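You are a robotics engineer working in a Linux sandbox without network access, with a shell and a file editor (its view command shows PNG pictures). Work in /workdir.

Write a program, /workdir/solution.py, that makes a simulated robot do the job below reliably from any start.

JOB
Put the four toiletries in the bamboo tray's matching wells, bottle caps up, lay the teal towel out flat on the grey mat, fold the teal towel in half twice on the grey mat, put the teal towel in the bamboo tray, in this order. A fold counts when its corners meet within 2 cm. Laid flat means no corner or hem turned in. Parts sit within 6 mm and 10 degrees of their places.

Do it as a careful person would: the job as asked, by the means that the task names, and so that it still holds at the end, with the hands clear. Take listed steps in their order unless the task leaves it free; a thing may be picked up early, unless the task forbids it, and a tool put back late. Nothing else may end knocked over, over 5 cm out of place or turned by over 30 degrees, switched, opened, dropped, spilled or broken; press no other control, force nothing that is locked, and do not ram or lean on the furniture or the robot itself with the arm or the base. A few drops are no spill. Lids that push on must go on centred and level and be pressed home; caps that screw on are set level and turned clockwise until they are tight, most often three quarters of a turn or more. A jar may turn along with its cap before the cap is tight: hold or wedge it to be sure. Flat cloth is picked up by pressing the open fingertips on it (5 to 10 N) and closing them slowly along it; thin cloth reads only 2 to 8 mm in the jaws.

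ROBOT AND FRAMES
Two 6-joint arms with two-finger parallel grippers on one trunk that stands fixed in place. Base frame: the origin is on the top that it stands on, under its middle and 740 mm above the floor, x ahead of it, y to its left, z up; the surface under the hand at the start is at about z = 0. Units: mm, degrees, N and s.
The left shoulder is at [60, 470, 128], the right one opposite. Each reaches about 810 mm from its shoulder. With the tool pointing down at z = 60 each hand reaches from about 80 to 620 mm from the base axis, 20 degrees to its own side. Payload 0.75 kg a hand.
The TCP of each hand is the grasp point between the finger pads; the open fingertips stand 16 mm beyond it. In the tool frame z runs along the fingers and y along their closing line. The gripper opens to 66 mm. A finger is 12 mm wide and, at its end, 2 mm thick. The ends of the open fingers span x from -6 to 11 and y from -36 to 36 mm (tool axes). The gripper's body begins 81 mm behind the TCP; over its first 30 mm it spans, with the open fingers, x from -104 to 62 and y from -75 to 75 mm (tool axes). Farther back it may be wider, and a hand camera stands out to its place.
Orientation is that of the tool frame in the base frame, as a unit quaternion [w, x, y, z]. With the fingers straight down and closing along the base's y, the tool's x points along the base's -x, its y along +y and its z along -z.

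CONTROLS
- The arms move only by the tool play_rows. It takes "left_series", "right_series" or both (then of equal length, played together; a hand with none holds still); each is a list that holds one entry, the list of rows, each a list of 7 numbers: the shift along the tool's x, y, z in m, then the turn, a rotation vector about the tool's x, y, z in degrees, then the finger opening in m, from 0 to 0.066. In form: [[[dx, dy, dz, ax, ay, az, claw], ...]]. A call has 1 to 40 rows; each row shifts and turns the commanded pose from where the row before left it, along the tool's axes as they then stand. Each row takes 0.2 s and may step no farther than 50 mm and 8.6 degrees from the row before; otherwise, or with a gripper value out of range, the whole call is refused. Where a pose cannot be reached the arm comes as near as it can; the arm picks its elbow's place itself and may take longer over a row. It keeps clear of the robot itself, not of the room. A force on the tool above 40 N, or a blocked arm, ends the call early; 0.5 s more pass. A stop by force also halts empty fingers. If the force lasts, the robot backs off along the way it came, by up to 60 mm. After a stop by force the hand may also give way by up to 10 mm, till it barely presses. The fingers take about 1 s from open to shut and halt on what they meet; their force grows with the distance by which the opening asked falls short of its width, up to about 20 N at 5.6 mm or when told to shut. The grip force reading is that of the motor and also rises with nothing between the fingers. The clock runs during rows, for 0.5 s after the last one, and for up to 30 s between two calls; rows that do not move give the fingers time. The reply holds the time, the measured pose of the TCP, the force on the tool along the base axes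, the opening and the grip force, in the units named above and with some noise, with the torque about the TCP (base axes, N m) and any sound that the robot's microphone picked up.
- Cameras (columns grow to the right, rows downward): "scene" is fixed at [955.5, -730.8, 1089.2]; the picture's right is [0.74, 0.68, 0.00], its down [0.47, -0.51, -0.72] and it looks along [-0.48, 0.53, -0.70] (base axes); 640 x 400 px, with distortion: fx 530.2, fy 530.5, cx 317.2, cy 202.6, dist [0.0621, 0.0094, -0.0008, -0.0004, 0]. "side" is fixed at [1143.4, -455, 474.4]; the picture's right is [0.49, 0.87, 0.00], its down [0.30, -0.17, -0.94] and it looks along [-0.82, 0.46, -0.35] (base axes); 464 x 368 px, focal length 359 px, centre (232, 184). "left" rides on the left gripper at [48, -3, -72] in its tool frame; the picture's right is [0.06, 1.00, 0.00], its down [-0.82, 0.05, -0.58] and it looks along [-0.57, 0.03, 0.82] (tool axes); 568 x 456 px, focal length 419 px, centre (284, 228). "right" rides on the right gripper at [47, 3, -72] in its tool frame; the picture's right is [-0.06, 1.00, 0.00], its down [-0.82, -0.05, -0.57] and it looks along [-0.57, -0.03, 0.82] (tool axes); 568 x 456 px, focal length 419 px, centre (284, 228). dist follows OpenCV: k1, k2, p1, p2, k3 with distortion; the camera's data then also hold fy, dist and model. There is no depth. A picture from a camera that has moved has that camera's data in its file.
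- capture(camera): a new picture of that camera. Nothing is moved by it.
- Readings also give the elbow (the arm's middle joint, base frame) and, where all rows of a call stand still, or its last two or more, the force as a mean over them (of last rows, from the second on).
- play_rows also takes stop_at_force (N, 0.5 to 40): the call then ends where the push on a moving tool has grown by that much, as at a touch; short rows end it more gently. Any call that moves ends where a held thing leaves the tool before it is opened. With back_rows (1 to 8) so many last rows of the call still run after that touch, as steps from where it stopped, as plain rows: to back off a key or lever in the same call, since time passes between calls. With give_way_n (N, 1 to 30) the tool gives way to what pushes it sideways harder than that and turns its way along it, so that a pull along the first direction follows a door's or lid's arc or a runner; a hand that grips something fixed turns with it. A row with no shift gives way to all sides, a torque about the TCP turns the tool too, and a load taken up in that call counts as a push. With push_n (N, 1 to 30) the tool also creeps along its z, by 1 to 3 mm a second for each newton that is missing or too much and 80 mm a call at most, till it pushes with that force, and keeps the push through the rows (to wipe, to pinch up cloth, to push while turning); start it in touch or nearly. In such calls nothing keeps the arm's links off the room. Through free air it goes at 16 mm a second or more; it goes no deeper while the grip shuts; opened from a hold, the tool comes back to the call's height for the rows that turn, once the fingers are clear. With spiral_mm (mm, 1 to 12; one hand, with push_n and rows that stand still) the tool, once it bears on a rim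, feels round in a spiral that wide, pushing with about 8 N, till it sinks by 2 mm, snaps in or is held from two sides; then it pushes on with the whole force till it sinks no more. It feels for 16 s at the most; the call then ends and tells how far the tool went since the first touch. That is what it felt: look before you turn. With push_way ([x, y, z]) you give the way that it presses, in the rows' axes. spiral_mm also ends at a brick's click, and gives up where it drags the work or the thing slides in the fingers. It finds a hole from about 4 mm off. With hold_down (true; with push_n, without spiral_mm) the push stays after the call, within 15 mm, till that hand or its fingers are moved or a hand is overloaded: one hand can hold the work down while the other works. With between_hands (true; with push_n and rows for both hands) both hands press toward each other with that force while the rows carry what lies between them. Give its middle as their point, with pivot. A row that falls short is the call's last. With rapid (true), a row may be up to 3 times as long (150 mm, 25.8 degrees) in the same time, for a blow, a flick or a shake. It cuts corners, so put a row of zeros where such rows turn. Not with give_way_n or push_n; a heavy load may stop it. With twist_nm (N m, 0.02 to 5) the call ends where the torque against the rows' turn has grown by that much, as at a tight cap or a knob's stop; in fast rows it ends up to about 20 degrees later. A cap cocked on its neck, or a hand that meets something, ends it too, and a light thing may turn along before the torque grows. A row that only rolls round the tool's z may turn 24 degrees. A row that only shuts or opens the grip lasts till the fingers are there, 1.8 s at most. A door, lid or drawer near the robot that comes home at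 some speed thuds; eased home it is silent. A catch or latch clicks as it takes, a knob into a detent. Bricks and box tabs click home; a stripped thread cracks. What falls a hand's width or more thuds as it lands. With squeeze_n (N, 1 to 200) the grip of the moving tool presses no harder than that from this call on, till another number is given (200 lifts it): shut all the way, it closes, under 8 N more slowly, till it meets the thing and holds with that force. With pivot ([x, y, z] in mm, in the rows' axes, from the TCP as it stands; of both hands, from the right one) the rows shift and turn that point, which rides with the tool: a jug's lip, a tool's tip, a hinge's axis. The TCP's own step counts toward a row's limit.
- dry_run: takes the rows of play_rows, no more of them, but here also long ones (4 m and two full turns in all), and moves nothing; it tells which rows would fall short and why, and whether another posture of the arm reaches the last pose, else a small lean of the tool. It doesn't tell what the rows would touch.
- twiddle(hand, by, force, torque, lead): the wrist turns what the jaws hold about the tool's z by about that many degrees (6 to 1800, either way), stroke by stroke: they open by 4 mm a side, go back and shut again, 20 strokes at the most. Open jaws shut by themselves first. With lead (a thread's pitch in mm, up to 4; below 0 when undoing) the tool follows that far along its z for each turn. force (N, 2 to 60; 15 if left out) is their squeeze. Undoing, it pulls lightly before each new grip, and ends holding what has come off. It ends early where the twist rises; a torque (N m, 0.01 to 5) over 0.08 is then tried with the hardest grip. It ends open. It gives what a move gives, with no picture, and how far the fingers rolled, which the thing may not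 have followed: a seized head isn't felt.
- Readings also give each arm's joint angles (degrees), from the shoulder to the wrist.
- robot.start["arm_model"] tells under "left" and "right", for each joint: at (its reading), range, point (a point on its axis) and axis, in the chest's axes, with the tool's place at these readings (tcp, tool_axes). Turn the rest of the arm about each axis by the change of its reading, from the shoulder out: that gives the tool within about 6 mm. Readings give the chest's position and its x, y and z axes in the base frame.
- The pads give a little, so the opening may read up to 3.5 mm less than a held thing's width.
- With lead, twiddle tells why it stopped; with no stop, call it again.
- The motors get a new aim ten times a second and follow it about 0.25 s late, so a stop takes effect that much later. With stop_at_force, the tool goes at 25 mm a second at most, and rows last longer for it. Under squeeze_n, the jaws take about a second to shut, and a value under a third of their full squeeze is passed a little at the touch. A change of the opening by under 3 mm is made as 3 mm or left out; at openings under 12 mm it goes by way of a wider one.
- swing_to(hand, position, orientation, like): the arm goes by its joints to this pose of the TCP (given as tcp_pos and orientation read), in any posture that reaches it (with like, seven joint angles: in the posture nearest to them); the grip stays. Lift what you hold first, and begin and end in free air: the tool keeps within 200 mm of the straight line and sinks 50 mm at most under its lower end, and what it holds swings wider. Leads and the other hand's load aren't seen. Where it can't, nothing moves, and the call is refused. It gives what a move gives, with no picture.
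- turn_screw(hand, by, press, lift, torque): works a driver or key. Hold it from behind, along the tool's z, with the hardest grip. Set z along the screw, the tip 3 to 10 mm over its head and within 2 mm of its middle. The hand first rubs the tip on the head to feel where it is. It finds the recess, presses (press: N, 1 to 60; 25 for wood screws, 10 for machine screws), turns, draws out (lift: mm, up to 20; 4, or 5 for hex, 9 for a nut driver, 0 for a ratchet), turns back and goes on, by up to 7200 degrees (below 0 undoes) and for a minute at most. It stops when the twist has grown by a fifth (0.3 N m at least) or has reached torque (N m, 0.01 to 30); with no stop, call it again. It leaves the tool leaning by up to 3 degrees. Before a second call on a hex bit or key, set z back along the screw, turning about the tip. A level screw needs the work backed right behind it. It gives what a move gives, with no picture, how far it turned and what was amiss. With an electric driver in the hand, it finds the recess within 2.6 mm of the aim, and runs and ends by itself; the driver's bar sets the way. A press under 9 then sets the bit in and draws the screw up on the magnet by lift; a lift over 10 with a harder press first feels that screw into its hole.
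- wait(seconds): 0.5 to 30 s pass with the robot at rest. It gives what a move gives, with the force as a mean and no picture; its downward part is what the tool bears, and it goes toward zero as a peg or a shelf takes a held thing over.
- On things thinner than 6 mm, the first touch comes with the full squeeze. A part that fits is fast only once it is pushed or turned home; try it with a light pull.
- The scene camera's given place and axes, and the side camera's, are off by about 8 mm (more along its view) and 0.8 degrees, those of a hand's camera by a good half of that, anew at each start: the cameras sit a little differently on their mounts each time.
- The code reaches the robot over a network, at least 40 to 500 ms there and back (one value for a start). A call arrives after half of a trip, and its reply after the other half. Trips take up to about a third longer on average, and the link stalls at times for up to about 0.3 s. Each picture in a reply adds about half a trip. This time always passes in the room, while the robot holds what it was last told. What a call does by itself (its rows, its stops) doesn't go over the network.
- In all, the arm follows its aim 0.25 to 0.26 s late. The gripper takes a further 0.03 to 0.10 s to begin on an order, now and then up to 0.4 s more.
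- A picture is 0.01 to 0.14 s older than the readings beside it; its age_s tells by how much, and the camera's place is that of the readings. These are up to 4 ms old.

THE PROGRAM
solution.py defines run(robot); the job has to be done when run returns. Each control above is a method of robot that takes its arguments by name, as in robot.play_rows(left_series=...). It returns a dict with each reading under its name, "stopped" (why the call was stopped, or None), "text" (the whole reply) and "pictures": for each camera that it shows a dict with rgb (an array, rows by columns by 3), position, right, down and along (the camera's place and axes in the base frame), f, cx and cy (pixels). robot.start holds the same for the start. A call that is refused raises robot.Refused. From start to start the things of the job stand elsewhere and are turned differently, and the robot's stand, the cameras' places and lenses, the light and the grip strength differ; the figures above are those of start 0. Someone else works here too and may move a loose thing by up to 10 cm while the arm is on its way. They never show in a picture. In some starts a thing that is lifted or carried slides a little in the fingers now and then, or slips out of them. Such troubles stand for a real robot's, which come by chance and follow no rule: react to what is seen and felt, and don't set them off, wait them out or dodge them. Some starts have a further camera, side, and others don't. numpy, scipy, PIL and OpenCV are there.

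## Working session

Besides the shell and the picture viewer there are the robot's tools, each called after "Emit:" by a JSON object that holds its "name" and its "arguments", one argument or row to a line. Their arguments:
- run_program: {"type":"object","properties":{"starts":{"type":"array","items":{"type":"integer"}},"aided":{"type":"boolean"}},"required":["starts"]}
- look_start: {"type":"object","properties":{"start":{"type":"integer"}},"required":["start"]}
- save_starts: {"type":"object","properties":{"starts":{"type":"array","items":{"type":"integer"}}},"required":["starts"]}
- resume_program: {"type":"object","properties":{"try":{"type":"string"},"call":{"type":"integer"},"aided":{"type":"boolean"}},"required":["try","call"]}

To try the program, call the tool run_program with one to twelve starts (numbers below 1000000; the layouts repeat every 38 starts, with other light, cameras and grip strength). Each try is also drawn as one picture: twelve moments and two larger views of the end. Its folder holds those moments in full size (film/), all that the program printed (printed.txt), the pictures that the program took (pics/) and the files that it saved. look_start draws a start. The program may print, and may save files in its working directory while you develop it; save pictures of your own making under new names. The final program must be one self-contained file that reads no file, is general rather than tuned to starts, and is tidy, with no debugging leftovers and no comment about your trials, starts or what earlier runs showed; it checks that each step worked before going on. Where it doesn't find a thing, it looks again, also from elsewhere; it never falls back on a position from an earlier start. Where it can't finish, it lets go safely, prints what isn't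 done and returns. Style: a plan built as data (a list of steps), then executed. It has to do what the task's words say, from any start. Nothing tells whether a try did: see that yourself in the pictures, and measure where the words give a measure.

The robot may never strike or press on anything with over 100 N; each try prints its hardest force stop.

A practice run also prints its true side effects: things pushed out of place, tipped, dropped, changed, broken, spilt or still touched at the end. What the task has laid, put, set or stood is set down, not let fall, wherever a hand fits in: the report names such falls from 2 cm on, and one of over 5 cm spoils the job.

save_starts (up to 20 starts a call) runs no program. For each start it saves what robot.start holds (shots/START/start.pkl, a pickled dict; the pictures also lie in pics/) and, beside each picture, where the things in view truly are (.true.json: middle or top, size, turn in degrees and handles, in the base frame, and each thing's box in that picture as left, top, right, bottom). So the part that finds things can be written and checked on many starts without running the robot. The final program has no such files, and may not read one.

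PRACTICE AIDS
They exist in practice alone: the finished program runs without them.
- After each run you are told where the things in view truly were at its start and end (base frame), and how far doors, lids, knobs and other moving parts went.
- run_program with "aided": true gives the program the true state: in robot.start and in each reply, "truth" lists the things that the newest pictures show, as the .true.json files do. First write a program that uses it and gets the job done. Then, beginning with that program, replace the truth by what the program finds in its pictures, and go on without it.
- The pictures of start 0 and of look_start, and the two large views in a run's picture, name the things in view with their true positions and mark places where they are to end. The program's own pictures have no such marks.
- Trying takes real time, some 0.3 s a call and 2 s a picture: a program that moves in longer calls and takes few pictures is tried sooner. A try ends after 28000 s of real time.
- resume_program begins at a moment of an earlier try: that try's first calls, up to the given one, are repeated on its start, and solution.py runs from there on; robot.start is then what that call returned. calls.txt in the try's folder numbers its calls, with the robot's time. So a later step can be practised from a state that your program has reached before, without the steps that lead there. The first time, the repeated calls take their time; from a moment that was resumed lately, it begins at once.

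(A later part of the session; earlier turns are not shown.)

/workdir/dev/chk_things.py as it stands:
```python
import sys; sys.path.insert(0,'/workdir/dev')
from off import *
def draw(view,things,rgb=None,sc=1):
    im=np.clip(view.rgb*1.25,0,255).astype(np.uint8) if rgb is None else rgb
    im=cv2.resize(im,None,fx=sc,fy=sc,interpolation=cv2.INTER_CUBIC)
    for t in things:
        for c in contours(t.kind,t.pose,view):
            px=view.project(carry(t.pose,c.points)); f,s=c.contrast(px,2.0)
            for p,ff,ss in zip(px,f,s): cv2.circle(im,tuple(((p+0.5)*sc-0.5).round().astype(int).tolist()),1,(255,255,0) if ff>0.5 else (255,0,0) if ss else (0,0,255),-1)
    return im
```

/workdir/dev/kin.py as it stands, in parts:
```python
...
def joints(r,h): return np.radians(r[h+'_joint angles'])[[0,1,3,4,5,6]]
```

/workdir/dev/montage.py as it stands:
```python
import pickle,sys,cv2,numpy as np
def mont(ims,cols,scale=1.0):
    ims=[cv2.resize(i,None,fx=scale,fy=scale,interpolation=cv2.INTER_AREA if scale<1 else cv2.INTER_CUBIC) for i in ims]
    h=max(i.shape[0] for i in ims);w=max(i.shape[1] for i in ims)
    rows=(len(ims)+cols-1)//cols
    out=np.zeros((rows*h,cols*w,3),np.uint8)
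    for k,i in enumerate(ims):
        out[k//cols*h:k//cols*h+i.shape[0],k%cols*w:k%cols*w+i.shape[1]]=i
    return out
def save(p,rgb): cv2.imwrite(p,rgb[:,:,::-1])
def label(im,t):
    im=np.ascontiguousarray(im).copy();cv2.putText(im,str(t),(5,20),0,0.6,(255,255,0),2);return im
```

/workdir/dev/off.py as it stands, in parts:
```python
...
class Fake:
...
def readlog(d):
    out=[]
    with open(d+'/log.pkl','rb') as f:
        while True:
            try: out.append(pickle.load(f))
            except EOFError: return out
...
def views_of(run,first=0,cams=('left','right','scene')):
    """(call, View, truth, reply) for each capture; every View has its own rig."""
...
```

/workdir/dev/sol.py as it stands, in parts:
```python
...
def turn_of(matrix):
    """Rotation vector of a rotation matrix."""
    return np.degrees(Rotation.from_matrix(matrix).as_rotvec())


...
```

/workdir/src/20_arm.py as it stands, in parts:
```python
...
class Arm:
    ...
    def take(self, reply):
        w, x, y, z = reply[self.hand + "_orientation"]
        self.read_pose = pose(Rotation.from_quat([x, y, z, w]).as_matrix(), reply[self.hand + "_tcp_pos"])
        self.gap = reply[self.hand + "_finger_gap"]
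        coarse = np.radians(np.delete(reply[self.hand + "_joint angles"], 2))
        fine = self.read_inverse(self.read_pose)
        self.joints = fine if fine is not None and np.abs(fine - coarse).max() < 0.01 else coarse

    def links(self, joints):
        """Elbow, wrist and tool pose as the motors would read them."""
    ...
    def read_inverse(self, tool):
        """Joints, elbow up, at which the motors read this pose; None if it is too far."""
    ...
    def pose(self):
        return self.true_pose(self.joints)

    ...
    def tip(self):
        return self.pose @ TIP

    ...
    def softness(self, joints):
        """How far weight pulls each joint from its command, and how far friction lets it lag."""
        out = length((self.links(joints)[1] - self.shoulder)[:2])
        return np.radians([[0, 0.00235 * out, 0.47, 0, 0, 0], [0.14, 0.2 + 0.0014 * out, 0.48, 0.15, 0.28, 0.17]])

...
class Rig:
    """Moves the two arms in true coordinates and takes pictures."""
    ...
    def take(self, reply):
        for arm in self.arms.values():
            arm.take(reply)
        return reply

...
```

Emit:
{"name": "run_program", "arguments": {
  "starts": [5,7,8,24,28,33,12,16,25,19,34,1],
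  "aided": true
}}

```text
start 5: the program ran to its end; ended at 165 s after 118 calls; force stops 0; side effects: none; picture: runs/023_start5/film.png
truly, at the start (base frame, mm): boxed soap middle [615.0, 204.0, 11.0], turned 178.0 degrees; toothpaste carton middle [609.0, 432.0, 38.0], turned -91.0 degrees; little shampoo bottle middle [412.0, 536.0, 39.0], turned -54.0 degrees; little shampoo bottle middle [587.0, 331.0, 39.0], turned -168.0 degrees; teal towel middle [485.0, -437.0, 21.0], its own corners [[510.0, -472.0, 3.0], [436.0, -540.0, 9.0], [452.0, -307.0, 3.0], [611.0, -411.0, 3.0]], 31% lying open; grey mat top [435.0, -80.0, 0.0], turned 90.0 degrees; bamboo tray top [388.0, 341.0, 6.0], turned 90.0 degrees; bamboo tray middle [388.0, 310.0, 12.0], turned 90.0 degrees
truly, at the end (base frame, mm): boxed soap middle [471.0, 209.0, 27.0], turned 90.0 degrees; toothpaste carton middle [396.0, 209.0, 44.0], turned -91.0 degrees; little shampoo bottle middle [343.0, 209.0, 45.0], turned -129.0 degrees; little shampoo bottle middle [284.0, 209.0, 45.0], turned 162.0 degrees; teal towel middle [485.0, -437.0, 21.0], its own corners [[510.0, -472.0, 3.0], [436.0, -540.0, 9.0], [452.0, -307.0, 3.0], [611.0, -411.0, 3.0]], 31% lying open; grey mat top [435.0, -80.0, 0.0], turned 90.0 degrees; bamboo tray top [388.0, 341.0, 6.0], turned 90.0 degrees; bamboo tray middle [388.0, 310.0, 12.0], turned 90.0 degrees

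start 7: the program ran to its end; ended at 160 s after 106 calls; force stops 0; side effects: none; picture: runs/023_start7/film.png
truly, at the start (base frame, mm): boxed soap middle [515.0, 319.0, 11.0], turned -174.0 degrees; toothpaste carton middle [574.0, 289.0, 38.0], turned -91.0 degrees; little shampoo bottle middle [527.0, 391.0, 39.0], turned 71.0 degrees; little shampoo bottle middle [531.0, 471.0, 39.0], turned -24.0 degrees; teal towel middle [401.0, -281.0, 19.0], its own corners [[432.0, -308.0, 2.0], [349.0, -385.0, 14.0], [343.0, -155.0, 3.0], [539.0, -232.0, 3.0]], 34% lying open; grey mat top [385.0, 20.0, 0.0], turned 90.0 degrees; bamboo tray top [338.0, 441.0, 6.0], turned 90.0 degrees; bamboo tray middle [338.0, 410.0, 12.0], turned 90.0 degrees
truly, at the end (base frame, mm): boxed soap middle [422.0, 308.0, 27.0], turned 90.0 degrees; toothpaste carton middle [345.0, 309.0, 44.0], turned -90.0 degrees; little shampoo bottle middle [235.0, 310.0, 45.0], turned 41.0 degrees; little shampoo bottle middle [293.0, 309.0, 45.0], turned -69.0 degrees; teal towel middle [401.0, -281.0, 19.0], its own corners [[432.0, -308.0, 2.0], [349.0, -385.0, 14.0], [343.0, -155.0, 3.0], [539.0, -232.0, 3.0]], 34% lying open; grey mat top [385.0, 20.0, 0.0], turned 90.0 degrees; bamboo tray top [337.0, 441.0, 6.0], turned 90.0 degrees; bamboo tray middle [337.0, 410.0, 12.0], turned 90.0 degrees

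start 8: the program ran to its end; ended at 146 s after 106 calls; force stops 0; side effects: none; picture: runs/023_start8/film.png
truly, at the start (base frame, mm): boxed soap middle [591.0, 198.0, 11.0], turned 161.0 degrees; toothpaste carton middle [559.0, 296.0, 38.0], turned 75.0 degrees; little shampoo bottle middle [634.0, 280.0, 39.0], turned 179.0 degrees; little shampoo bottle middle [554.0, 366.0, 39.0], turned 87.0 degrees; teal towel middle [484.0, -451.0, 21.0], its own corners [[511.0, -483.0, 3.0], [427.0, -553.0, 16.0], [446.0, -323.0, 3.0], [613.0, -423.0, 3.0]], 32% lying open; grey mat top [435.0, -80.0, 0.0], turned 90.0 degrees; bamboo tray top [388.0, 341.0, 6.0], turned 90.0 degrees; bamboo tray middle [388.0, 310.0, 12.0], turned 90.0 degrees
truly, at the end (base frame, mm): boxed soap middle [471.0, 208.0, 27.0], turned 90.0 degrees; toothpaste carton middle [397.0, 209.0, 44.0], turned 90.0 degrees; little shampoo bottle middle [343.0, 210.0, 45.0], turned 164.0 degrees; little shampoo bottle middle [286.0, 209.0, 45.0], turned 72.0 degrees; teal towel middle [484.0, -451.0, 21.0], its own corners [[511.0, -483.0, 3.0], [427.0, -553.0, 16.0], [446.0, -323.0, 3.0], [613.0, -423.0, 3.0]], 32% lying open; grey mat top [435.0, -80.0, 0.0], turned 90.0 degrees; bamboo tray top [388.0, 341.0, 6.0], turned 90.0 degrees; bamboo tray middle [388.0, 310.0, 12.0], turned 90.0 degrees

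start 24: the program ran to its end; ended at 504 s after 291 calls; force stops 0; side effects: none; picture: runs/023_start24/film.png
truly, at the start (base frame, mm): boxed soap middle [587.0, 204.0, 11.0], turned 164.0 degrees; toothpaste carton middle [429.0, 537.0, 38.0], turned 144.0 degrees; little shampoo bottle middle [560.0, 432.0, 39.0], turned -12.0 degrees; little shampoo bottle middle [576.0, 332.0, 39.0], turned -89.0 degrees; teal towel middle [399.0, -403.0, 20.0], its own corners [[427.0, -431.0, 3.0], [360.0, -513.0, 16.0], [344.0, -287.0, 3.0], [534.0, -332.0, 5.0]], 33% lying open; grey mat top [435.0, -80.0, 0.0], turned 90.0 degrees; bamboo tray top [388.0, 341.0, 6.0], turned 90.0 degrees; bamboo tray middle [388.0, 310.0, 12.0], turned 90.0 degrees
truly, at the end (base frame, mm): boxed soap middle [473.0, 208.0, 27.0], turned 90.0 degrees; toothpaste carton middle [419.0, 209.0, 39.0], turned -90.0 degrees; little shampoo bottle middle [343.0, 208.0, 45.0], turned -42.0 degrees; little shampoo bottle middle [287.0, 208.0, 45.0], turned -105.0 degrees; teal towel middle [399.0, -403.0, 20.0], its own corners [[427.0, -431.0, 3.0], [360.0, -513.0, 16.0], [344.0, -287.0, 3.0], [534.0, -332.0, 5.0]], 33% lying open; grey mat top [435.0, -80.0, 0.0], turned 90.0 degrees; bamboo tray top [388.0, 341.0, 6.0], turned 90.0 degrees; bamboo tray middle [388.0, 310.0, 12.0], turned 90.0 degrees

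start 28: the program ran to its end; ended at 487 s after 275 calls; force stops 0; side effects: none; picture: runs/023_start28/film.png
truly, at the start (base frame, mm): boxed soap middle [530.0, 334.0, 11.0], turned -65.0 degrees; toothpaste carton middle [530.0, 628.0, 38.0], turned -156.0 degrees; little shampoo bottle middle [512.0, 517.0, 39.0], turned -173.0 degrees; little shampoo bottle middle [534.0, 440.0, 39.0], turned 144.0 degrees; teal towel middle [340.0, -344.0, 20.0], its own corners [[363.0, -382.0, 3.0], [259.0, -434.0, 17.0], [321.0, -210.0, 4.0], [477.0, -330.0, 3.0]], 33% lying open; grey mat top [385.0, 20.0, 0.0], turned 90.0 degrees; bamboo tray top [338.0, 441.0, 6.0], turned 90.0 degrees; bamboo tray middle [338.0, 410.0, 12.0], turned 90.0 degrees
truly, at the end (base frame, mm): boxed soap middle [422.0, 308.0, 27.0], turned -90.0 degrees; toothpaste carton middle [370.0, 306.0, 43.0], turned -89.0 degrees; little shampoo bottle middle [294.0, 308.0, 45.0], turned 142.0 degrees; little shampoo bottle middle [236.0, 308.0, 45.0], turned 69.0 degrees; teal towel middle [340.0, -344.0, 20.0], its own corners [[363.0, -382.0, 3.0], [259.0, -434.0, 17.0], [321.0, -210.0, 4.0], [477.0, -330.0, 3.0]], 33% lying open; grey mat top [385.0, 20.0, 0.0], turned 90.0 degrees; bamboo tray top [338.0, 441.0, 6.0], turned 90.0 degrees; bamboo tray middle [338.0, 410.0, 12.0], turned 90.0 degrees

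start 33: the program ran to its end; ended at 171 s after 111 calls; force stops 0; side effects: none; picture: runs/023_start33/film.png
truly, at the start (base frame, mm): boxed soap middle [495.0, 203.0, 11.0], turned -13.0 degrees; toothpaste carton middle [578.0, 601.0, 38.0], turned 80.0 degrees; little shampoo bottle middle [613.0, 275.0, 39.0], turned -55.0 degrees; little shampoo bottle middle [592.0, 530.0, 39.0], turned 107.0 degrees; teal towel middle [401.0, -327.0, 20.0], its own corners [[406.0, -362.0, 3.0], [298.0, -379.0, 10.0], [431.0, -192.0, 3.0], [532.0, -369.0, 3.0]], 33% lying open; grey mat top [435.0, 20.0, 0.0], turned 90.0 degrees; bamboo tray top [388.0, 441.0, 6.0], turned 90.0 degrees; bamboo tray middle [388.0, 410.0, 12.0], turned 90.0 degrees
truly, at the end (base frame, mm): boxed soap middle [472.0, 309.0, 27.0], turned -90.0 degrees; toothpaste carton middle [395.0, 309.0, 44.0], turned 90.0 degrees; little shampoo bottle middle [286.0, 308.0, 45.0], turned -70.0 degrees; little shampoo bottle middle [344.0, 309.0, 45.0], turned 32.0 degrees; teal towel middle [401.0, -327.0, 20.0], its own corners [[406.0, -362.0, 3.0], [298.0, -379.0, 10.0], [431.0, -192.0, 3.0], [532.0, -369.0, 3.0]], 33% lying open; grey mat top [435.0, 20.0, 0.0], turned 90.0 degrees; bamboo tray top [388.0, 441.0, 6.0], turned 90.0 degrees; bamboo tray middle [388.0, 410.0, 12.0], turned 90.0 degrees

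start 12: the program ran to its end; ended at 152 s after 109 calls; force stops 0; side effects: none; picture: runs/023_start12/film.png
truly, at the start (base frame, mm): boxed soap middle [522.0, 299.0, 11.0], turned -1.0 degrees; toothpaste carton middle [570.0, 363.0, 38.0], turned 164.0 degrees; little shampoo bottle middle [579.0, 417.0, 39.0], turned -163.0 degrees; little shampoo bottle middle [509.0, 385.0, 39.0], turned -173.0 degrees; teal towel middle [328.0, -377.0, 20.0], its own corners [[341.0, -417.0, 3.0], [249.0, -453.0, 5.0], [346.0, -240.0, 3.0], [463.0, -390.0, 3.0]], 32% lying open; grey mat top [385.0, -30.0, 0.0], turned 90.0 degrees; bamboo tray top [338.0, 391.0, 6.0], turned 90.0 degrees; bamboo tray middle [338.0, 360.0, 12.0], turned 90.0 degrees
truly, at the end (base frame, mm): boxed soap middle [421.0, 258.0, 27.0], turned -90.0 degrees; toothpaste carton middle [347.0, 258.0, 44.0], turned 90.0 degrees; little shampoo bottle middle [293.0, 258.0, 45.0], turned 122.0 degrees; little shampoo bottle middle [236.0, 258.0, 45.0], turned 113.0 degrees; teal towel middle [328.0, -377.0, 20.0], its own corners [[341.0, -417.0, 3.0], [249.0, -453.0, 5.0], [346.0, -240.0, 3.0], [463.0, -390.0, 3.0]], 32% lying open; grey mat top [385.0, -30.0, 0.0], turned 90.0 degrees; bamboo tray top [338.0, 391.0, 6.0], turned 90.0 degrees; bamboo tray middle [338.0, 360.0, 12.0], turned 90.0 degrees

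start 16: the program ran to its end; ended at 181 s after 107 calls; force stops 0; side effects: none; picture: runs/023_start16/film.png
truly, at the start (base frame, mm): boxed soap middle [571.0, 288.0, 11.0], turned -166.0 degrees; toothpaste carton middle [597.0, 462.0, 38.0], turned -74.0 degrees; little shampoo bottle middle [620.0, 177.0, 39.0], turned 121.0 degrees; little shampoo bottle middle [561.0, 383.0, 39.0], turned 68.0 degrees; teal towel middle [479.0, -379.0, 20.0], its own corners [[504.0, -406.0, 3.0], [422.0, -474.0, 7.0], [441.0, -225.0, 3.0], [621.0, -367.0, 3.0]], 32% lying open; grey mat top [435.0, -30.0, 0.0], turned 90.0 degrees; bamboo tray top [388.0, 391.0, 6.0], turned 90.0 degrees; bamboo tray middle [388.0, 360.0, 12.0], turned 90.0 degrees
truly, at the end (base frame, mm): boxed soap middle [472.0, 259.0, 27.0], turned 90.0 degrees; toothpaste carton middle [396.0, 259.0, 44.0], turned -90.0 degrees; little shampoo bottle middle [344.0, 258.0, 45.0], turned 136.0 degrees; little shampoo bottle middle [286.0, 259.0, 45.0], turned 23.0 degrees; teal towel middle [479.0, -379.0, 20.0], its own corners [[504.0, -406.0, 3.0], [422.0, -474.0, 7.0], [441.0, -225.0, 3.0], [621.0, -367.0, 3.0]], 32% lying open; grey mat top [435.0, -30.0, 0.0], turned 90.0 degrees; bamboo tray top [388.0, 391.0, 6.0], turned 90.0 degrees; bamboo tray middle [388.0, 360.0, 12.0], turned 90.0 degrees

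start 25: the program ran to its end; ended at 296 s after 182 calls; force stops 0; side effects: none; picture: runs/023_start25/film.png
truly, at the start (base frame, mm): boxed soap middle [565.0, 237.0, 11.0], turned -5.0 degrees; toothpaste carton middle [458.0, 536.0, 38.0], turned -37.0 degrees; little shampoo bottle middle [628.0, 216.0, 39.0], turned 138.0 degrees; little shampoo bottle middle [588.0, 384.0, 39.0], turned -22.0 degrees; teal towel middle [443.0, -355.0, 21.0], its own corners [[472.0, -383.0, 3.0], [405.0, -462.0, 11.0], [388.0, -227.0, 3.0], [566.0, -297.0, 3.0]], 32% lying open; grey mat top [435.0, -80.0, 0.0], turned 90.0 degrees; bamboo tray top [388.0, 341.0, 6.0], turned 90.0 degrees; bamboo tray middle [388.0, 310.0, 12.0], turned 90.0 degrees
truly, at the end (base frame, mm): boxed soap middle [471.0, 210.0, 27.0], turned -90.0 degrees; toothpaste carton middle [395.0, 209.0, 44.0], turned 90.0 degrees; little shampoo bottle middle [340.0, 210.0, 45.0], turned 18.0 degrees; little shampoo bottle middle [284.0, 210.0, 45.0], turned -51.0 degrees; teal towel middle [443.0, -355.0, 21.0], its own corners [[472.0, -383.0, 3.0], [405.0, -462.0, 11.0], [388.0, -227.0, 3.0], [566.0, -297.0, 3.0]], 32% lying open; grey mat top [435.0, -80.0, 0.0], turned 90.0 degrees; bamboo tray top [385.0, 342.0, 6.0], turned 90.0 degrees; bamboo tray middle [385.0, 311.0, 12.0], turned 90.0 degrees

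start 19: the program ran to its end; ended at 164 s after 108 calls; force stops 0; side effects: none; picture: runs/023_start19/film.png
truly, at the start (base frame, mm): boxed soap middle [538.0, 274.0, 11.0], turned -163.0 degrees; toothpaste carton middle [549.0, 423.0, 38.0], turned -18.0 degrees; little shampoo bottle middle [559.0, 560.0, 39.0], turned -107.0 degrees; little shampoo bottle middle [378.0, 626.0, 39.0], turned 42.0 degrees; teal towel middle [346.0, -261.0, 19.0], its own corners [[379.0, -282.0, 2.0], [318.0, -373.0, 10.0], [296.0, -140.0, 3.0], [473.0, -186.0, 3.0]], 33% lying open; grey mat top [385.0, 20.0, 0.0], turned 90.0 degrees; bamboo tray top [338.0, 441.0, 6.0], turned 90.0 degrees; bamboo tray middle [338.0, 410.0, 12.0], turned 90.0 degrees
truly, at the end (base frame, mm): boxed soap middle [421.0, 308.0, 27.0], turned 90.0 degrees; toothpaste carton middle [346.0, 310.0, 44.0], turned -89.0 degrees; little shampoo bottle middle [237.0, 308.0, 45.0], turned -152.0 degrees; little shampoo bottle middle [293.0, 309.0, 45.0], turned -46.0 degrees; teal towel middle [346.0, -261.0, 19.0], its own corners [[379.0, -282.0, 2.0], [318.0, -373.0, 10.0], [296.0, -140.0, 3.0], [473.0, -186.0, 3.0]], 33% lying open; grey mat top [385.0, 20.0, 0.0], turned 90.0 degrees; bamboo tray top [338.0, 441.0, 6.0], turned 90.0 degrees; bamboo tray middle [338.0, 410.0, 12.0], turned 90.0 degrees

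start 34: the program ran to its end; ended at 159 s after 105 calls; force stops 0; side effects: none; picture: runs/023_start34/film.png
truly, at the start (base frame, mm): boxed soap middle [579.0, 219.0, 11.0], turned 159.0 degrees; toothpaste carton middle [553.0, 474.0, 38.0], turned -91.0 degrees; little shampoo bottle middle [588.0, 563.0, 39.0], turned 42.0 degrees; little shampoo bottle middle [632.0, 361.0, 39.0], turned 108.0 degrees; teal towel middle [395.0, -310.0, 20.0], its own corners [[423.0, -337.0, 3.0], [349.0, -417.0, 13.0], [347.0, -190.0, 3.0], [532.0, -260.0, 3.0]], 33% lying open; grey mat top [435.0, -30.0, 0.0], turned 90.0 degrees; bamboo tray top [388.0, 391.0, 6.0], turned 90.0 degrees; bamboo tray middle [388.0, 360.0, 12.0], turned 90.0 degrees
truly, at the end (base frame, mm): boxed soap middle [472.0, 259.0, 27.0], turned 90.0 degrees; toothpaste carton middle [396.0, 260.0, 44.0], turned -90.0 degrees; little shampoo bottle middle [342.0, 260.0, 45.0], turned -34.0 degrees; little shampoo bottle middle [286.0, 258.0, 45.0], turned 78.0 degrees; teal towel middle [395.0, -310.0, 20.0], its own corners [[423.0, -337.0, 3.0], [349.0, -417.0, 13.0], [347.0, -190.0, 3.0], [532.0, -260.0, 3.0]], 33% lying open; grey mat top [435.0, -30.0, 0.0], turned 90.0 degrees; bamboo tray top [388.0, 391.0, 6.0], turned 90.0 degrees; bamboo tray middle [388.0, 360.0, 12.0], turned 90.0 degrees

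start 1: the program ran to its end; ended at 669 s after 233 calls; force stops 0; side effects: none; picture: runs/023_start1/film.png
truly, at the start (base frame, mm): boxed soap middle [526.0, 456.0, 11.0], turned 27.0 degrees; toothpaste carton middle [566.0, 204.0, 38.0], turned -102.0 degrees; little shampoo bottle middle [520.0, 274.0, 39.0], turned 68.0 degrees; little shampoo bottle middle [421.0, 573.0, 39.0], turned 33.0 degrees; teal towel middle [398.0, -383.0, 21.0], its own corners [[405.0, -428.0, 3.0], [307.0, -450.0, 10.0], [436.0, -258.0, 3.0], [533.0, -410.0, 3.0]], 32% lying open; grey mat top [385.0, -30.0, 0.0], turned 90.0 degrees; bamboo tray top [338.0, 391.0, 6.0], turned 90.0 degrees; bamboo tray middle [338.0, 360.0, 12.0], turned 90.0 degrees
truly, at the end (base frame, mm): boxed soap middle [504.0, 382.0, 21.0], turned -12.0 degrees; toothpaste carton middle [346.0, 260.0, 44.0], turned -90.0 degrees; little shampoo bottle middle [238.0, 257.0, 45.0], turned 50.0 degrees; little shampoo bottle middle [421.0, 573.0, 39.0], turned 33.0 degrees; teal towel middle [398.0, -383.0, 21.0], its own corners [[405.0, -428.0, 3.0], [307.0, -450.0, 10.0], [436.0, -258.0, 3.0], [533.0, -410.0, 3.0]], 32% lying open; grey mat top [385.0, -30.0, 0.0], turned 90.0 degrees; bamboo tray top [338.0, 391.0, 6.0], turned 90.0 degrees; bamboo tray middle [338.0, 360.0, 12.0], turned 90.0 degrees
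```

```bash
cd /workdir; for s in 24 28 1 25; do echo "== $s"; n=$(grep -n FAILED runs/023_start$s/dbg.txt | head -1 | cut -d: -f1); sed -n "$((n-12>0?n-12:1)),$((n+4))p" runs/023_start$s/dbg.txt | cut -c1-250; done; echo; grep -h -E "lined|entered" runs/023_start{5,7,8,33,12,16,19,34}/dbg.txt | awk '{$1="";$2="";print}' | paste - - | head -40 | paste - - | cut -c1-200
```

```text
== 24
[131 175s] hold [-0.3  0.  -0.2] [ 0.  -0.2 -0. ] 1.0
[131 175s] tray [-0.6 -0.3 -0.8] 31
[133 176s] hold [-0.2  0.  -0.2] [-0.  -0.2  0. ] 1.0
[133 176s] tray [-0.6 -0.4 -0.9] 34
[135 179s] lined [0.3 0.1 0.2]
[136 180s] entered [ 0.2 -0.2  7.8]
[138 182s] hold [-0.1 -0.  -0.1] [-0.  -0.1 -0. ] 1.0
[138 182s] tray [-0.7 -0.4 -1. ] 37
[140 184s] hold [-0.1  0.  -0.1] [-0.  -0.1  0. ] 1.0
[140 184s] tray [-0.6 -0.1 -1. ] 35
[143 187s] lined [ 0.5 -0.4 -1.1]
[144 188s] entered [ 0.2 -0.6  7.9]
[145 190s] FAILED the toothpaste does not go into its well
[167 225s] found ('toothpaste', array([436. , 221.5,   6. ]), 0, np.float64(1.0)) ('shampoo', array([345.6, 208.7,   6.2]), 0, np.float64(1.0)) ('soap', array([476.2, 207.8,  16.1]), 0, np.float64(1.0)) ('shampoo', array([300.8, 246.1,  21.1]), -124,
[169 243s] close toothpaste [-8.8 -9.2  0. ] 0.41
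[169 243s] FAILED the toothpaste is no longer where it was seen
[191 277s] found ('toothpaste', array([436.6, 221.4,   6. ]), 179, np.float64(1.0)) ('shampoo', array([346.4, 210.4,   6.7]), 0, np.float64(1.0)) ('soap', array([475.9, 207.8,  16.3]), 0, np.float64(1.0)) ('shampoo', array([301.5, 243. ,  21. ]), 65,
== 28
[127 172s] hold [0.  0.1 0. ] [-0.1  0.  -0. ] 0.97
[127 172s] tray [-0.3 -0.  -0.2] 22
[129 173s] hold [0.  0.1 0. ] [-0.  0. -0.] 0.97
[129 173s] tray [-0.5  0.1 -0.2] 21
[132 176s] lined [-0.9  0.4  0.5]
[133 178s] entered [-0.2 -1.   5.8]
[135 180s] hold [ 0.   0.1 -0. ] [-0.1  0.  -0. ] 0.97
[135 180s] tray [-0.8 -0.1 -0.2] 21
[137 181s] hold [-0.   0.   0.1] [ 0. -0. -0.] 0.97
[137 181s] tray [-0.6 -0.2 -0.3] 20
[139 184s] lined [-0.4  0.5  0. ]
[140 186s] entered [-1.2  0.5  5.6]
[141 187s] FAILED the toothpaste does not go into its well
[163 222s] FAILED not found: shampoo
[185 272s] FAILED not found: shampoo
[207 322s] FAILED not found: shampoo
[229 372s] FAILED not found: shampoo
== 1
[53 90s] close shampoo [-0.9  0.1  0.1] 0.98
[58 100s] grip 28.3 30.0
[60 104s] hold [ 0.1  0.1 -0.3] [ 0.   0.3 -0. ] 0.99
[60 104s] tray [-0.3  0.4 -0. ] 100
[62 107s] hold [ 0.1 -0.  -0.1] [ 0.  0. -0.] 1.0
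[62 107s] tray [ 0.4  0.2 -0.4] 71
[65 111s] lined [-0.   0.1  0.6]
[66 114s] entered [ 1.4 -1.7 -0.8]
[71 121s] seated [ 1.5 -2.2  0.6] [-0.4  0.4 -0.3] 1.0
[73 126s] close soap [-0.5 -0.1  0.2] 1.0
[76 132s] grip 45.1 46.0
[77 136s] STOP stopped in row 11 (left hand): the held thing left the tool; the commanded pose is now the measured one
[77 136s] FAILED the left hand was stopped: stopped in row 11 (left hand): the held thing left the tool; the commanded pose is now the measured one
[99 181s] FAILED not found: shampoo, soap
[121 257s] FAILED not found: soap
[143 333s] FAILED not found: shampoo, soap
[165 409s] FAILED not found: soap
== 25
[111 174s] hold [ 0.1 -0.  -0. ] [ 0.   0.6 -0. ] 0.96
[111 174s] tray [0.  0.9 0.1] 0
[113 176s] hold [-0.  0. -0.] [-0. -0. -0.] 0.96
[113 176s] tray [0.  0.6 0. ] 1
[116 181s] lined [ 0.1 -1.  -1.7]
[117 183s] entered [ 0.9 -0.7  4.7]
[119 184s] hold [ 0. -0. -0.] [ 0. -0.  0.] 0.93
[119 184s] tray [0.  0.6 0. ] 2
[121 186s] hold [-0.  0. -0.] [-0.  0. -0.] 0.93
[121 186s] tray [0.  0.6 0. ] 2
[124 191s] lined [-0.6 -0.2 -1.4]
[125 193s] entered [ 0.8 -0.7  5.1]
[126 195s] FAILED the soap does not go into its well
[148 236s] found ('toothpaste', array([461.7, 533.4,   0.4]), 53, np.float64(1.0)) ('shampoo', array([342.9, 210.1,   5.7]), 0, np.float64(1.0)) ('shampoo', array([285.7, 209.4,   5.4]), 0, np.float64(1.0)) ('soap', array([473.3, 208.7,  15. ]), 0, n
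[150 246s] close toothpaste [ 0.3 -0.8 -0.5] 1.0
[153 253s] grip 38.2 40.0
[155 259s] hold [-0.6  0.3  0.4] [ 0.1 -0.7 -0.1] 0.86

  lined [-0.2 -1.5 0.2]	  entered [-0.8 -0.2 -1.5]	  lined [ 1.5 -0.6 1.3]	  entered [-0.3 0.4 -0.4]
  lined [ 1.4 -1.1 0.8]	  entered [ 3.1 -1.2 8.2]	  lined [-1.4 0.2 -2.9]	  entered [-1. 0.1 0. ]
  lined [ 0.8 0.7 -0. ]	  entered [ 0.3 0.5 -0.4]	  lined [ 1.3 -0.5 0.2]	  entered [-0.9 0.1 -1.7]
  lined [ 0.1 -0.2 -0.1]	  entered [ 0.1 0.1 -1.6]	  lined [ 1. -0.5 1. ]	  entered [ 0.1 -0. -0.2]
  lined [ 0.8 -0.7 1.1]	  entered [0.6 0.4 0.3]	  lined [0.7 0.3 0.2]	  entered [ 0.1 -0.1 -0.1]
  lined [ 0.4 0.5 -0.2]	  entered [-0.6 -0.6 0.4]	  lined [0.6 0.2 2.4]	  entered [-0.1 0.6 0. ]
  lined [-0.4 -0.1 0.1]	  entered [-0.2 0.9 -2.1]	  lined [1.6 0.3 0.5]	  entered [1.4 0.1 0.5]
  lined [ 1.7 -0.8 0.6]	  entered [-0.1 0.7 -1.9]	  lined [ 0.4 -1.3 1.9]	  entered [ 0.6 1.3 -0.9]
  lined [-0.3 1.4 0.8]	  entered [-1.8 0.3 -1.2]	  lined [ 0.7 -0.2 0.4]	  entered [-0.2 -0.3 -0.4]
  lined [ 0.1 0.6 -0. ]	  entered [-1.1 -0.3 -1.8]	  lined [-1. 0.5 -1.2]	  entered [-0.7 0.5 -0.2]
  lined [-1.6 -0.2 -0.2]	  entered [-1.5 -0.3 0. ]	  lined [ 0.2 -0.8 0.5]	  entered [-0.2 0.8 -1.5]
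  lined [ 0.2 -0.3 1.8]	  entered [0.1 0.2 0.6]	  lined [-0.6 0.8 -1.6]	  entered [-0.8 0.6 -0. ]
  lined [-0.2 -0.2 -0.1]	  entered [-0.2 0.6 -2.2]	  lined [ 0.8 -1.4 0.5]	  entered [-0.2 -0.1 0.5]
  lined [ 0.1 -0.4 -0. ]	  entered [-1.6 0.4 -0.2]	  lined [ 0.1 -0.7 1.2]	  entered [ 0.8 -0.8 -0.7]
  lined [-0.5 -0.1 -0.7]	  entered [ 0.2 0.8 -1.4]	  lined [-0.2 0. 0.5]	  entered [-0.4 0.4 0.7]
  lined [-0. 0. 0.3]	  entered [-1.2 0.8 -2.2]	  lined [0.7 0.5 0.3]	  entered [-1.8 0.3 -1. ]
  lined [ 0.8 -2.2 1. ]	  entered [-0. 1.5 -0.7]	
```

```bash
cd /workdir && python3 - <<'E'
import sys; sys.path.insert(0,'dev')
from chk_things import *
ims=[]
for s,calls in ((24,(138,140,150,167)),(28,(135,137,146,163)),(1,(73,82,88,99)),(25,(119,121,148,150))):
    V=views_of(f'023_start{s}',23,('left',))
    for c in calls:
        i,v,t,d=min(V,key=lambda x:abs(x[0]-c)); ims.append(label(d['pictures']['left']['rgb'].copy(),f'{s}@{i}'))
    i,v,t,d=min(V,key=lambda x:abs(x[0]-calls[1])); print(s,v.arm.pose[:3,2],v.arm.tip[:3,3],[(x['name'][:6],x['centre'],x['yaw'],x['tilt']) for x in t if 'tilt' in x])
save('view/a.png',mont(ims,4,0.8))
E
grep -h -E "close|grip|STOP" runs/023_start1/dbg.txt | head -8; python3 - <<'E'
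import sys; sys.path.insert(0,'/workdir/dev')
from off import *
L=readlog('/workdir/runs/023_start1')
for i in range(73,79):
    n,kw,d=L[i]; print(i,n,d.get('left_tcp_pos'),d.get('left_orientation'),d.get('left_finger_gap'),d.get('left_grip_force'),d.get('left_wrist_force'),[ (k,v) for k,v in d.items() if 'sound' in k or 'hear' in k])
E
```

```text
24 [-0.56  0.   -0.83] [395.51 207.11  73.4 ] [('boxed ', [473.0, 208.0, 27.0], 90.0, 0), ('toothp', [393.0, 207.0, 68.0], -90.0, 6), ('little', [343.0, 208.0, 45.0], -42.0, 0), ('little', [287.0, 208.0, 45.0], -105.0, 0), ('bamboo', [388.0, 310.0, 12.0], 90.0, 0)]
28 [-0.55 -0.01 -0.84] [335.96 306.26  71.08] [('boxed ', [422.0, 308.0, 27.0], -90.0, 0), ('toothp', [337.0, 306.0, 72.0], -90.0, 17), ('little', [294.0, 308.0, 45.0], 142.0, 0), ('little', [236.0, 308.0, 45.0], 69.0, 0), ('bamboo', [338.0, 410.0, 12.0], 90.0, 0)]
1 [ 0.22 -0.   -0.98] [410.04 229.28 226.46] [('boxed ', [504.0, 382.0, 21.0], -12.0, 32), ('toothp', [346.0, 260.0, 44.0], -90.0, 0), ('little', [238.0, 257.0, 45.0], 50.0, 0), ('little', [421.0, 573.0, 39.0], 33.0, 0), ('bamboo', [338.0, 360.0, 12.0], 90.0, 0)]
25 [ 0.02  0.02 -1.  ] [476.27 206.78  40.53] [('boxed ', [473.0, 209.0, 45.0], -90.0, 1), ('toothp', [458.0, 536.0, 38.0], -37.0, 0), ('little', [340.0, 210.0, 45.0], 18.0, 0), ('little', [284.0, 210.0, 45.0], -51.0, 0), ('bamboo', [385.0, 311.0, 12.0], 90.0, 0)]
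[33 57s] close toothpaste [ 0.  -0.1  0.6] 1.0
[38 66s] grip 18.5 20.0
[53 90s] close shampoo [-0.9  0.1  0.1] 0.98
[58 100s] grip 28.3 30.0
[73 126s] close soap [-0.5 -0.1  0.2] 1.0
[76 132s] grip 45.1 46.0
[77 136s] STOP stopped in row 11 (left hand): the held thing left the tool; the commanded pose is now the measured one
73 capture None None None None None []
74 play_rows [525.5, 460.9, 55.7] [0.0, 0.851, -0.525, -0.012] 66.1 0.1 [2.9, -0.4, 5.4] []
75 play_rows [525.6, 458.9, 26.3] [0.002, 0.849, -0.528, -0.01] 66.1 0.1 [2.1, 0.5, 4.4] []
76 play_rows [525.5, 458.3, 25.6] [0.001, 0.848, -0.529, -0.01] 45.1 28.9 [2.4, 0.5, 5.4] []
77 play_rows [479.9, 361.8, 68.0] [-0.002, -0.489, 0.872, 0.008] 0.0 22.8 [-0.6, -0.4, -1.7] []
78 play_rows [479.9, 361.8, 68.0] [-0.002, -0.489, 0.872, 0.008] 11.5 0.1 [-1.7, -0.1, -1.0] []
```

View /workdir/view/a.png

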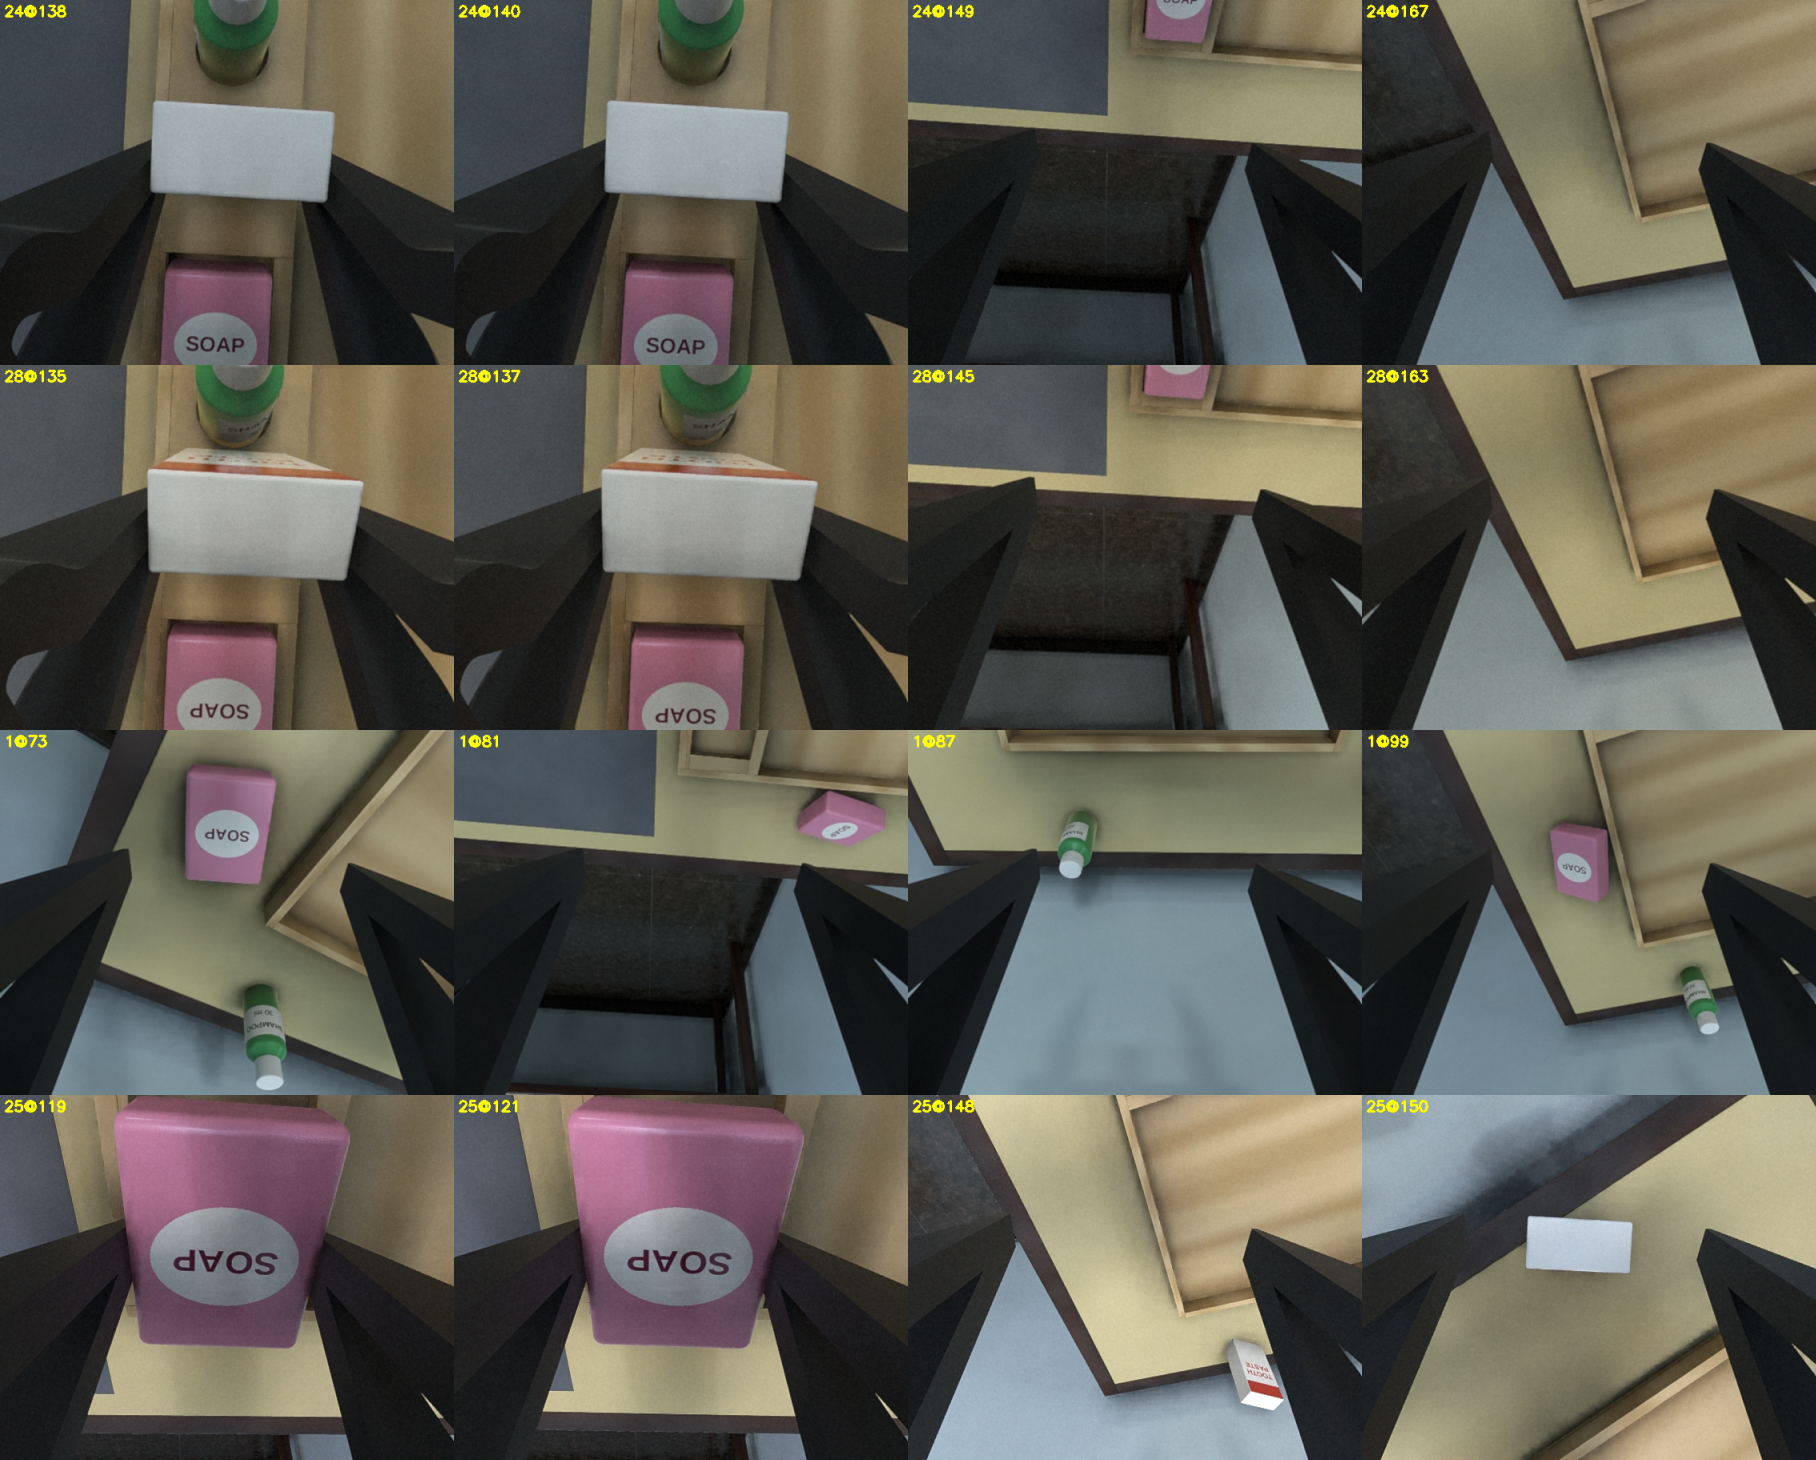

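```bash
cd /workdir && cat > dev/an_edge.py <<'E'
import sys; sys.path.insert(0,'/workdir/dev')
from off import *
def series(run,h='left'):
    L=readlog('/workdir/runs/'+run); g=Rig(Fake(L[0][2])); a=g.arms[h]; out=[]
    for i,(n,kw,d) in enumerate(L[:-1]):
        if h+'_orientation' not in d: continue
        q0=a.joints.copy(); a.take(d)
        if n=='play_rows' and h+'_series' in kw and not d['stopped'] and 'state' in L[i+1][2]:
            c=L[i+1][2]['state']['cmd'][h]; sag,fr=a.softness(a.joints)
            out.append((i,q0,a.joints.copy(),c,sag,fr,a.tip[2,3],a.gap))
    return out
if __name__=='__main__':
  for s in (5,7,8,33,12,16,19,34):
    S=series(f'023_start{s}'); txt=''
    for j in range(6):
        P=[];N=[]
        for i,q0,q,c,sag,fr,z,gap in S:
            e=(c-q+sag)[j]/fr[j]; dq=np.degrees(q-q0)[j]
            if i>22 and 0.3<abs(dq)<6 and e*dq>0: (P if dq>0 else N).append(e*np.degrees(fr[j]))
        txt+=f' |{np.median(P):.2f}~{np.std(P):.2f} {np.median(N):.2f}~{np.std(N):.2f}'
    print(s,txt)
  print(np.degrees(S[-8][5]))
  S=series('023_start5')
  for i,q0,q,c,sag,fr,z,gap in S:
    if 34<i<64: print(i,round(z),np.degrees(q-q0).round(2),np.degrees(c-q+sag).round(2))
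E
python3 dev/an_edge.py 2>/dev/null
```

```text
5  |0.13~0.01 -0.08~0.00 |0.68~0.18 -0.65~0.26 |0.25~0.15 -0.29~0.26 |0.10~0.10 -0.18~0.12 |0.32~0.28 -0.24~0.14 |0.14~0.20 -0.13~0.06
7  |0.16~0.05 -0.11~0.03 |0.57~0.18 -0.61~0.25 |0.39~0.17 -0.41~0.13 |0.31~0.07 -0.10~0.17 |0.17~0.13 -0.20~0.13 |0.17~0.10 -0.10~0.05
8  |0.03~0.03 -0.05~0.04 |0.79~0.17 -0.70~0.17 |0.33~0.11 -0.46~0.16 |0.17~0.10 -0.19~0.08 |0.24~0.09 -0.19~0.09 |0.17~0.07 -0.39~0.05
33  |nan~nan -0.04~0.05 |0.66~0.21 -0.66~0.24 |0.34~0.24 -0.38~0.18 |0.05~0.04 -0.11~0.09 |0.23~0.27 -0.14~0.15 |nan~nan -0.03~0.07
12  |0.14~0.08 -0.22~0.05 |0.62~0.15 -0.64~0.21 |0.26~0.17 -0.19~0.09 |0.29~0.00 -0.15~0.08 |0.05~0.10 -0.22~0.15 |0.15~0.03 -0.06~0.08
16  |0.26~0.15 -0.07~0.03 |0.64~0.27 -0.77~0.29 |0.31~0.19 -0.39~0.14 |0.12~0.19 -0.13~0.16 |0.26~0.10 -0.21~0.09 |0.30~0.12 -0.17~0.13
19  |0.02~0.06 -0.43~0.06 |0.54~0.22 -0.72~0.24 |0.37~0.16 -0.32~0.32 |0.20~0.20 -0.10~0.14 |0.14~0.11 -0.23~0.13 |0.14~0.13 -0.37~0.26
34  |0.02~0.00 -0.10~0.00 |0.69~0.17 -0.44~0.22 |0.36~0.17 -0.47~0.18 |0.13~0.10 -0.07~0.11 |0.42~0.12 -0.27~0.17 |0.17~0.12 -0.15~0.06
[0.14 0.66 0.48 0.15 0.28 0.17]
35 8 [ 0.26  3.55 -1.8  -0.1   0.18 -0.12] [ 0.11  0.99 -0.24 -0.08  0.05 -0.16]
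36 15 [-0.02 -0.09 -1.08  0.27  0.78 -0.07] [-0.14  0.67 -0.12 -0.06 -0.17 -0.06]
37 5 [ 0.    0.28  1.18 -0.15 -0.77  0.28] [-0.15  0.8  -0.34 -0.21  0.04 -0.04]
38 4 [ 0.06  0.53 -0.91 -0.35  0.62  0.26] [-0.14  0.27  0.48  0.14 -0.28 -0.17]
39 44 [  6.37 -27.16  42.26   1.58  -8.52 -82.08] [ 0.29 -0.96 -0.06 -0.17  0.31 -0.03]
41 32 [ 0.24  0.22  2.02 -0.4  -2.82  0.38] [ 0.09  0.85 -0.08 -0.18  0.25  0.29]
43 28 [-0.09  0.05  0.77  0.31 -1.01  0.14] [-0.14  0.86 -0.04  0.02  0.23  0.12]
44 29 [-0.08  0.07 -0.31 -0.27  0.27 -0.1 ] [-0.09  0.52 -0.48 -0.01  0.28 -0.12]
45 31 [ 0.15  0.03 -0.46  0.27  0.4   0.05] [ 0.04 -0.72 -0.22  0.02  0.12  0.17]
46 24 [-0.07  0.09  1.23 -0.03 -1.57  0.17] [-0.14  0.88 -0.1  -0.15  0.28 -0.17]
47 24 [-0.    0.24 -0.43 -0.07  0.5  -0.09] [-0.17  0.76 -0.67 -0.17  0.5  -0.26]
48 24 [-0.04  0.21 -0.47 -0.07  0.58 -0.02] [-0.13  0.56 -0.2  -0.1  -0.08 -0.17]
49 108 [ 0.02 -4.34 -9.16 -0.2  13.62  0.38] [ 0.02 -1.05 -0.22 -0.01  0.07  0.03]
50 110 [ 0.03 -0.21 -0.05 -0.13  0.07  0.04] [-0.   -0.84 -0.17  0.12 -0.01 -0.02]
52 106 [-15.47   7.85 -12.59  -1.09   3.4   13.71] [-0.21  0.85 -0.7   0.11  0.57  0.17]
54 93 [-2.09  5.   -6.36  0.07  1.72 -1.88] [ 0.01  0.88  0.06  0.15 -0.1  -0.09]
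55 31 [ 0.12  2.2   7.94  0.14 -9.84  0.33] [ 0.14  0.68  0.48  0.07 -0.28 -0.1 ]
56 30 [ 0.1  -0.61  1.44 -0.22 -1.64 -0.3 ] [ 0.07 -0.63 -0.48  0.01  0.28 -0.15]
57 32 [-0.02  0.17 -0.74  0.16  0.62  0.15] [-0.19  1.12 -0.91  0.15  0.69  0.02]
58 32 [-0.12  0.43 -0.83  0.25  0.79 -0.08] [-0.07  0.69 -0.08 -0.1  -0.1   0.1 ]
59 76 [ 35.05 -39.52  53.97   0.3  -14.06   5.02] [ 0.08 -0.71  0.63  0.02 -0.57  0.12]
61 63 [ 0.42  0.68  1.9  -0.64 -2.84  0.78] [ 0.14  0.7   0.24 -0.34 -0.26  0.14]
63 57 [ 0.14  0.59  0.55 -0.39 -1.11 -0.44] [ 0.01  0.6   0.17  0.06 -0.08  0.11]
```

```bash
cd /workdir && python3 - <<'E'
import sys; sys.path.insert(0,'/workdir/dev')
from off import *
L=readlog('/workdir/runs/023_start5'); g=Rig(Fake(L[0][2])); a=g.arms['left']; D=[];O=[];P=[]
for i,(n,kw,d) in enumerate(L):
    if 'left_orientation' in d:
        a.take(d); c=np.radians(np.delete(d['left_joint angles'],2)); f=a.read_inverse(a.read_pose)
        if f is not None: D.append(np.degrees(f-c))
        T=a.links(c)[2]; O.append(turn_of(T[:3,:3].T@a.read_pose[:3,:3])); P.append(T[:3,3]-a.read_pose[:3,3])
        if i in (35,36,37,38,43,44,45,46): print(i,d['left_joint angles'],np.degrees(a.joints).round(2),d['left_tcp_pos'])
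print('fine-coarse',np.std(D,0),'orient',np.std(O,0),'pos',np.std(P,0))
R=[d['right_tcp_pos'] for n,kw,d in L[30:] if 'right_tcp_pos' in d]; print(np.std(R,0), np.std([d['right_joint angles'] for n,kw,d in L[30:] if 'right_tcp_pos' in d],0), np.std([d['right_orientation'] for n,kw,d in L[30:] if 'right_tcp_pos' in d],0)*1000)
E
```

```text
35 [26.0, 57.5, 0.0, 35.9, -1.1, 78.5, 114.4] [ 25.99  57.5   35.89  -1.13  78.53 114.51] [612.3, 205.0, 23.5]
36 [26.0, 57.4, 0.0, 34.9, -0.8, 79.2, 114.4] [ 25.98  57.4   34.81  -0.86  79.31 114.45] [613.3, 203.7, 30.3]
37 [26.0, 57.6, 0.0, 36.1, -0.9, 78.5, 114.6] [ 25.98  57.69  35.99  -1.    78.54 114.73] [611.5, 205.1, 20.9]
38 [26.0, 58.1, 0.0, 35.3, -1.2, 79.0, 114.8] [ 26.04  58.22  35.08  -1.36  79.16 114.99] [612.0, 205.5, 20.1]
43 [32.5, 31.3, 0.0, 80.2, 0.2, 66.8, 33.2] [32.55 31.33 80.14  0.13 66.81 33.42] [474.5, 204.9, 43.8]
44 [32.5, 31.4, 0.0, 79.8, -0.1, 67.1, 33.2] [32.47 31.41 79.83 -0.15 67.08 33.33] [475.9, 205.9, 44.7]
45 [32.6, 31.4, 0.0, 79.4, 0.2, 67.4, 33.3] [32.62 31.44 79.36  0.12 67.48 33.38] [475.6, 203.5, 46.7]
46 [32.6, 31.6, 0.0, 80.5, 0.1, 66.1, 33.4] [32.55 31.53 80.59  0.09 65.91 33.55] [474.9, 204.8, 40.0]
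fine-coarse [0.04 0.06 0.08 0.09 0.09 0.09] orient [0.07 0.06 0.07] pos [0.25 0.28 0.27]
[0.13 0.21 0.67] [0.06 0.12 0.   0.02 0.04 0.03 0.  ] [0.79 0.28 0.   0.28]
```

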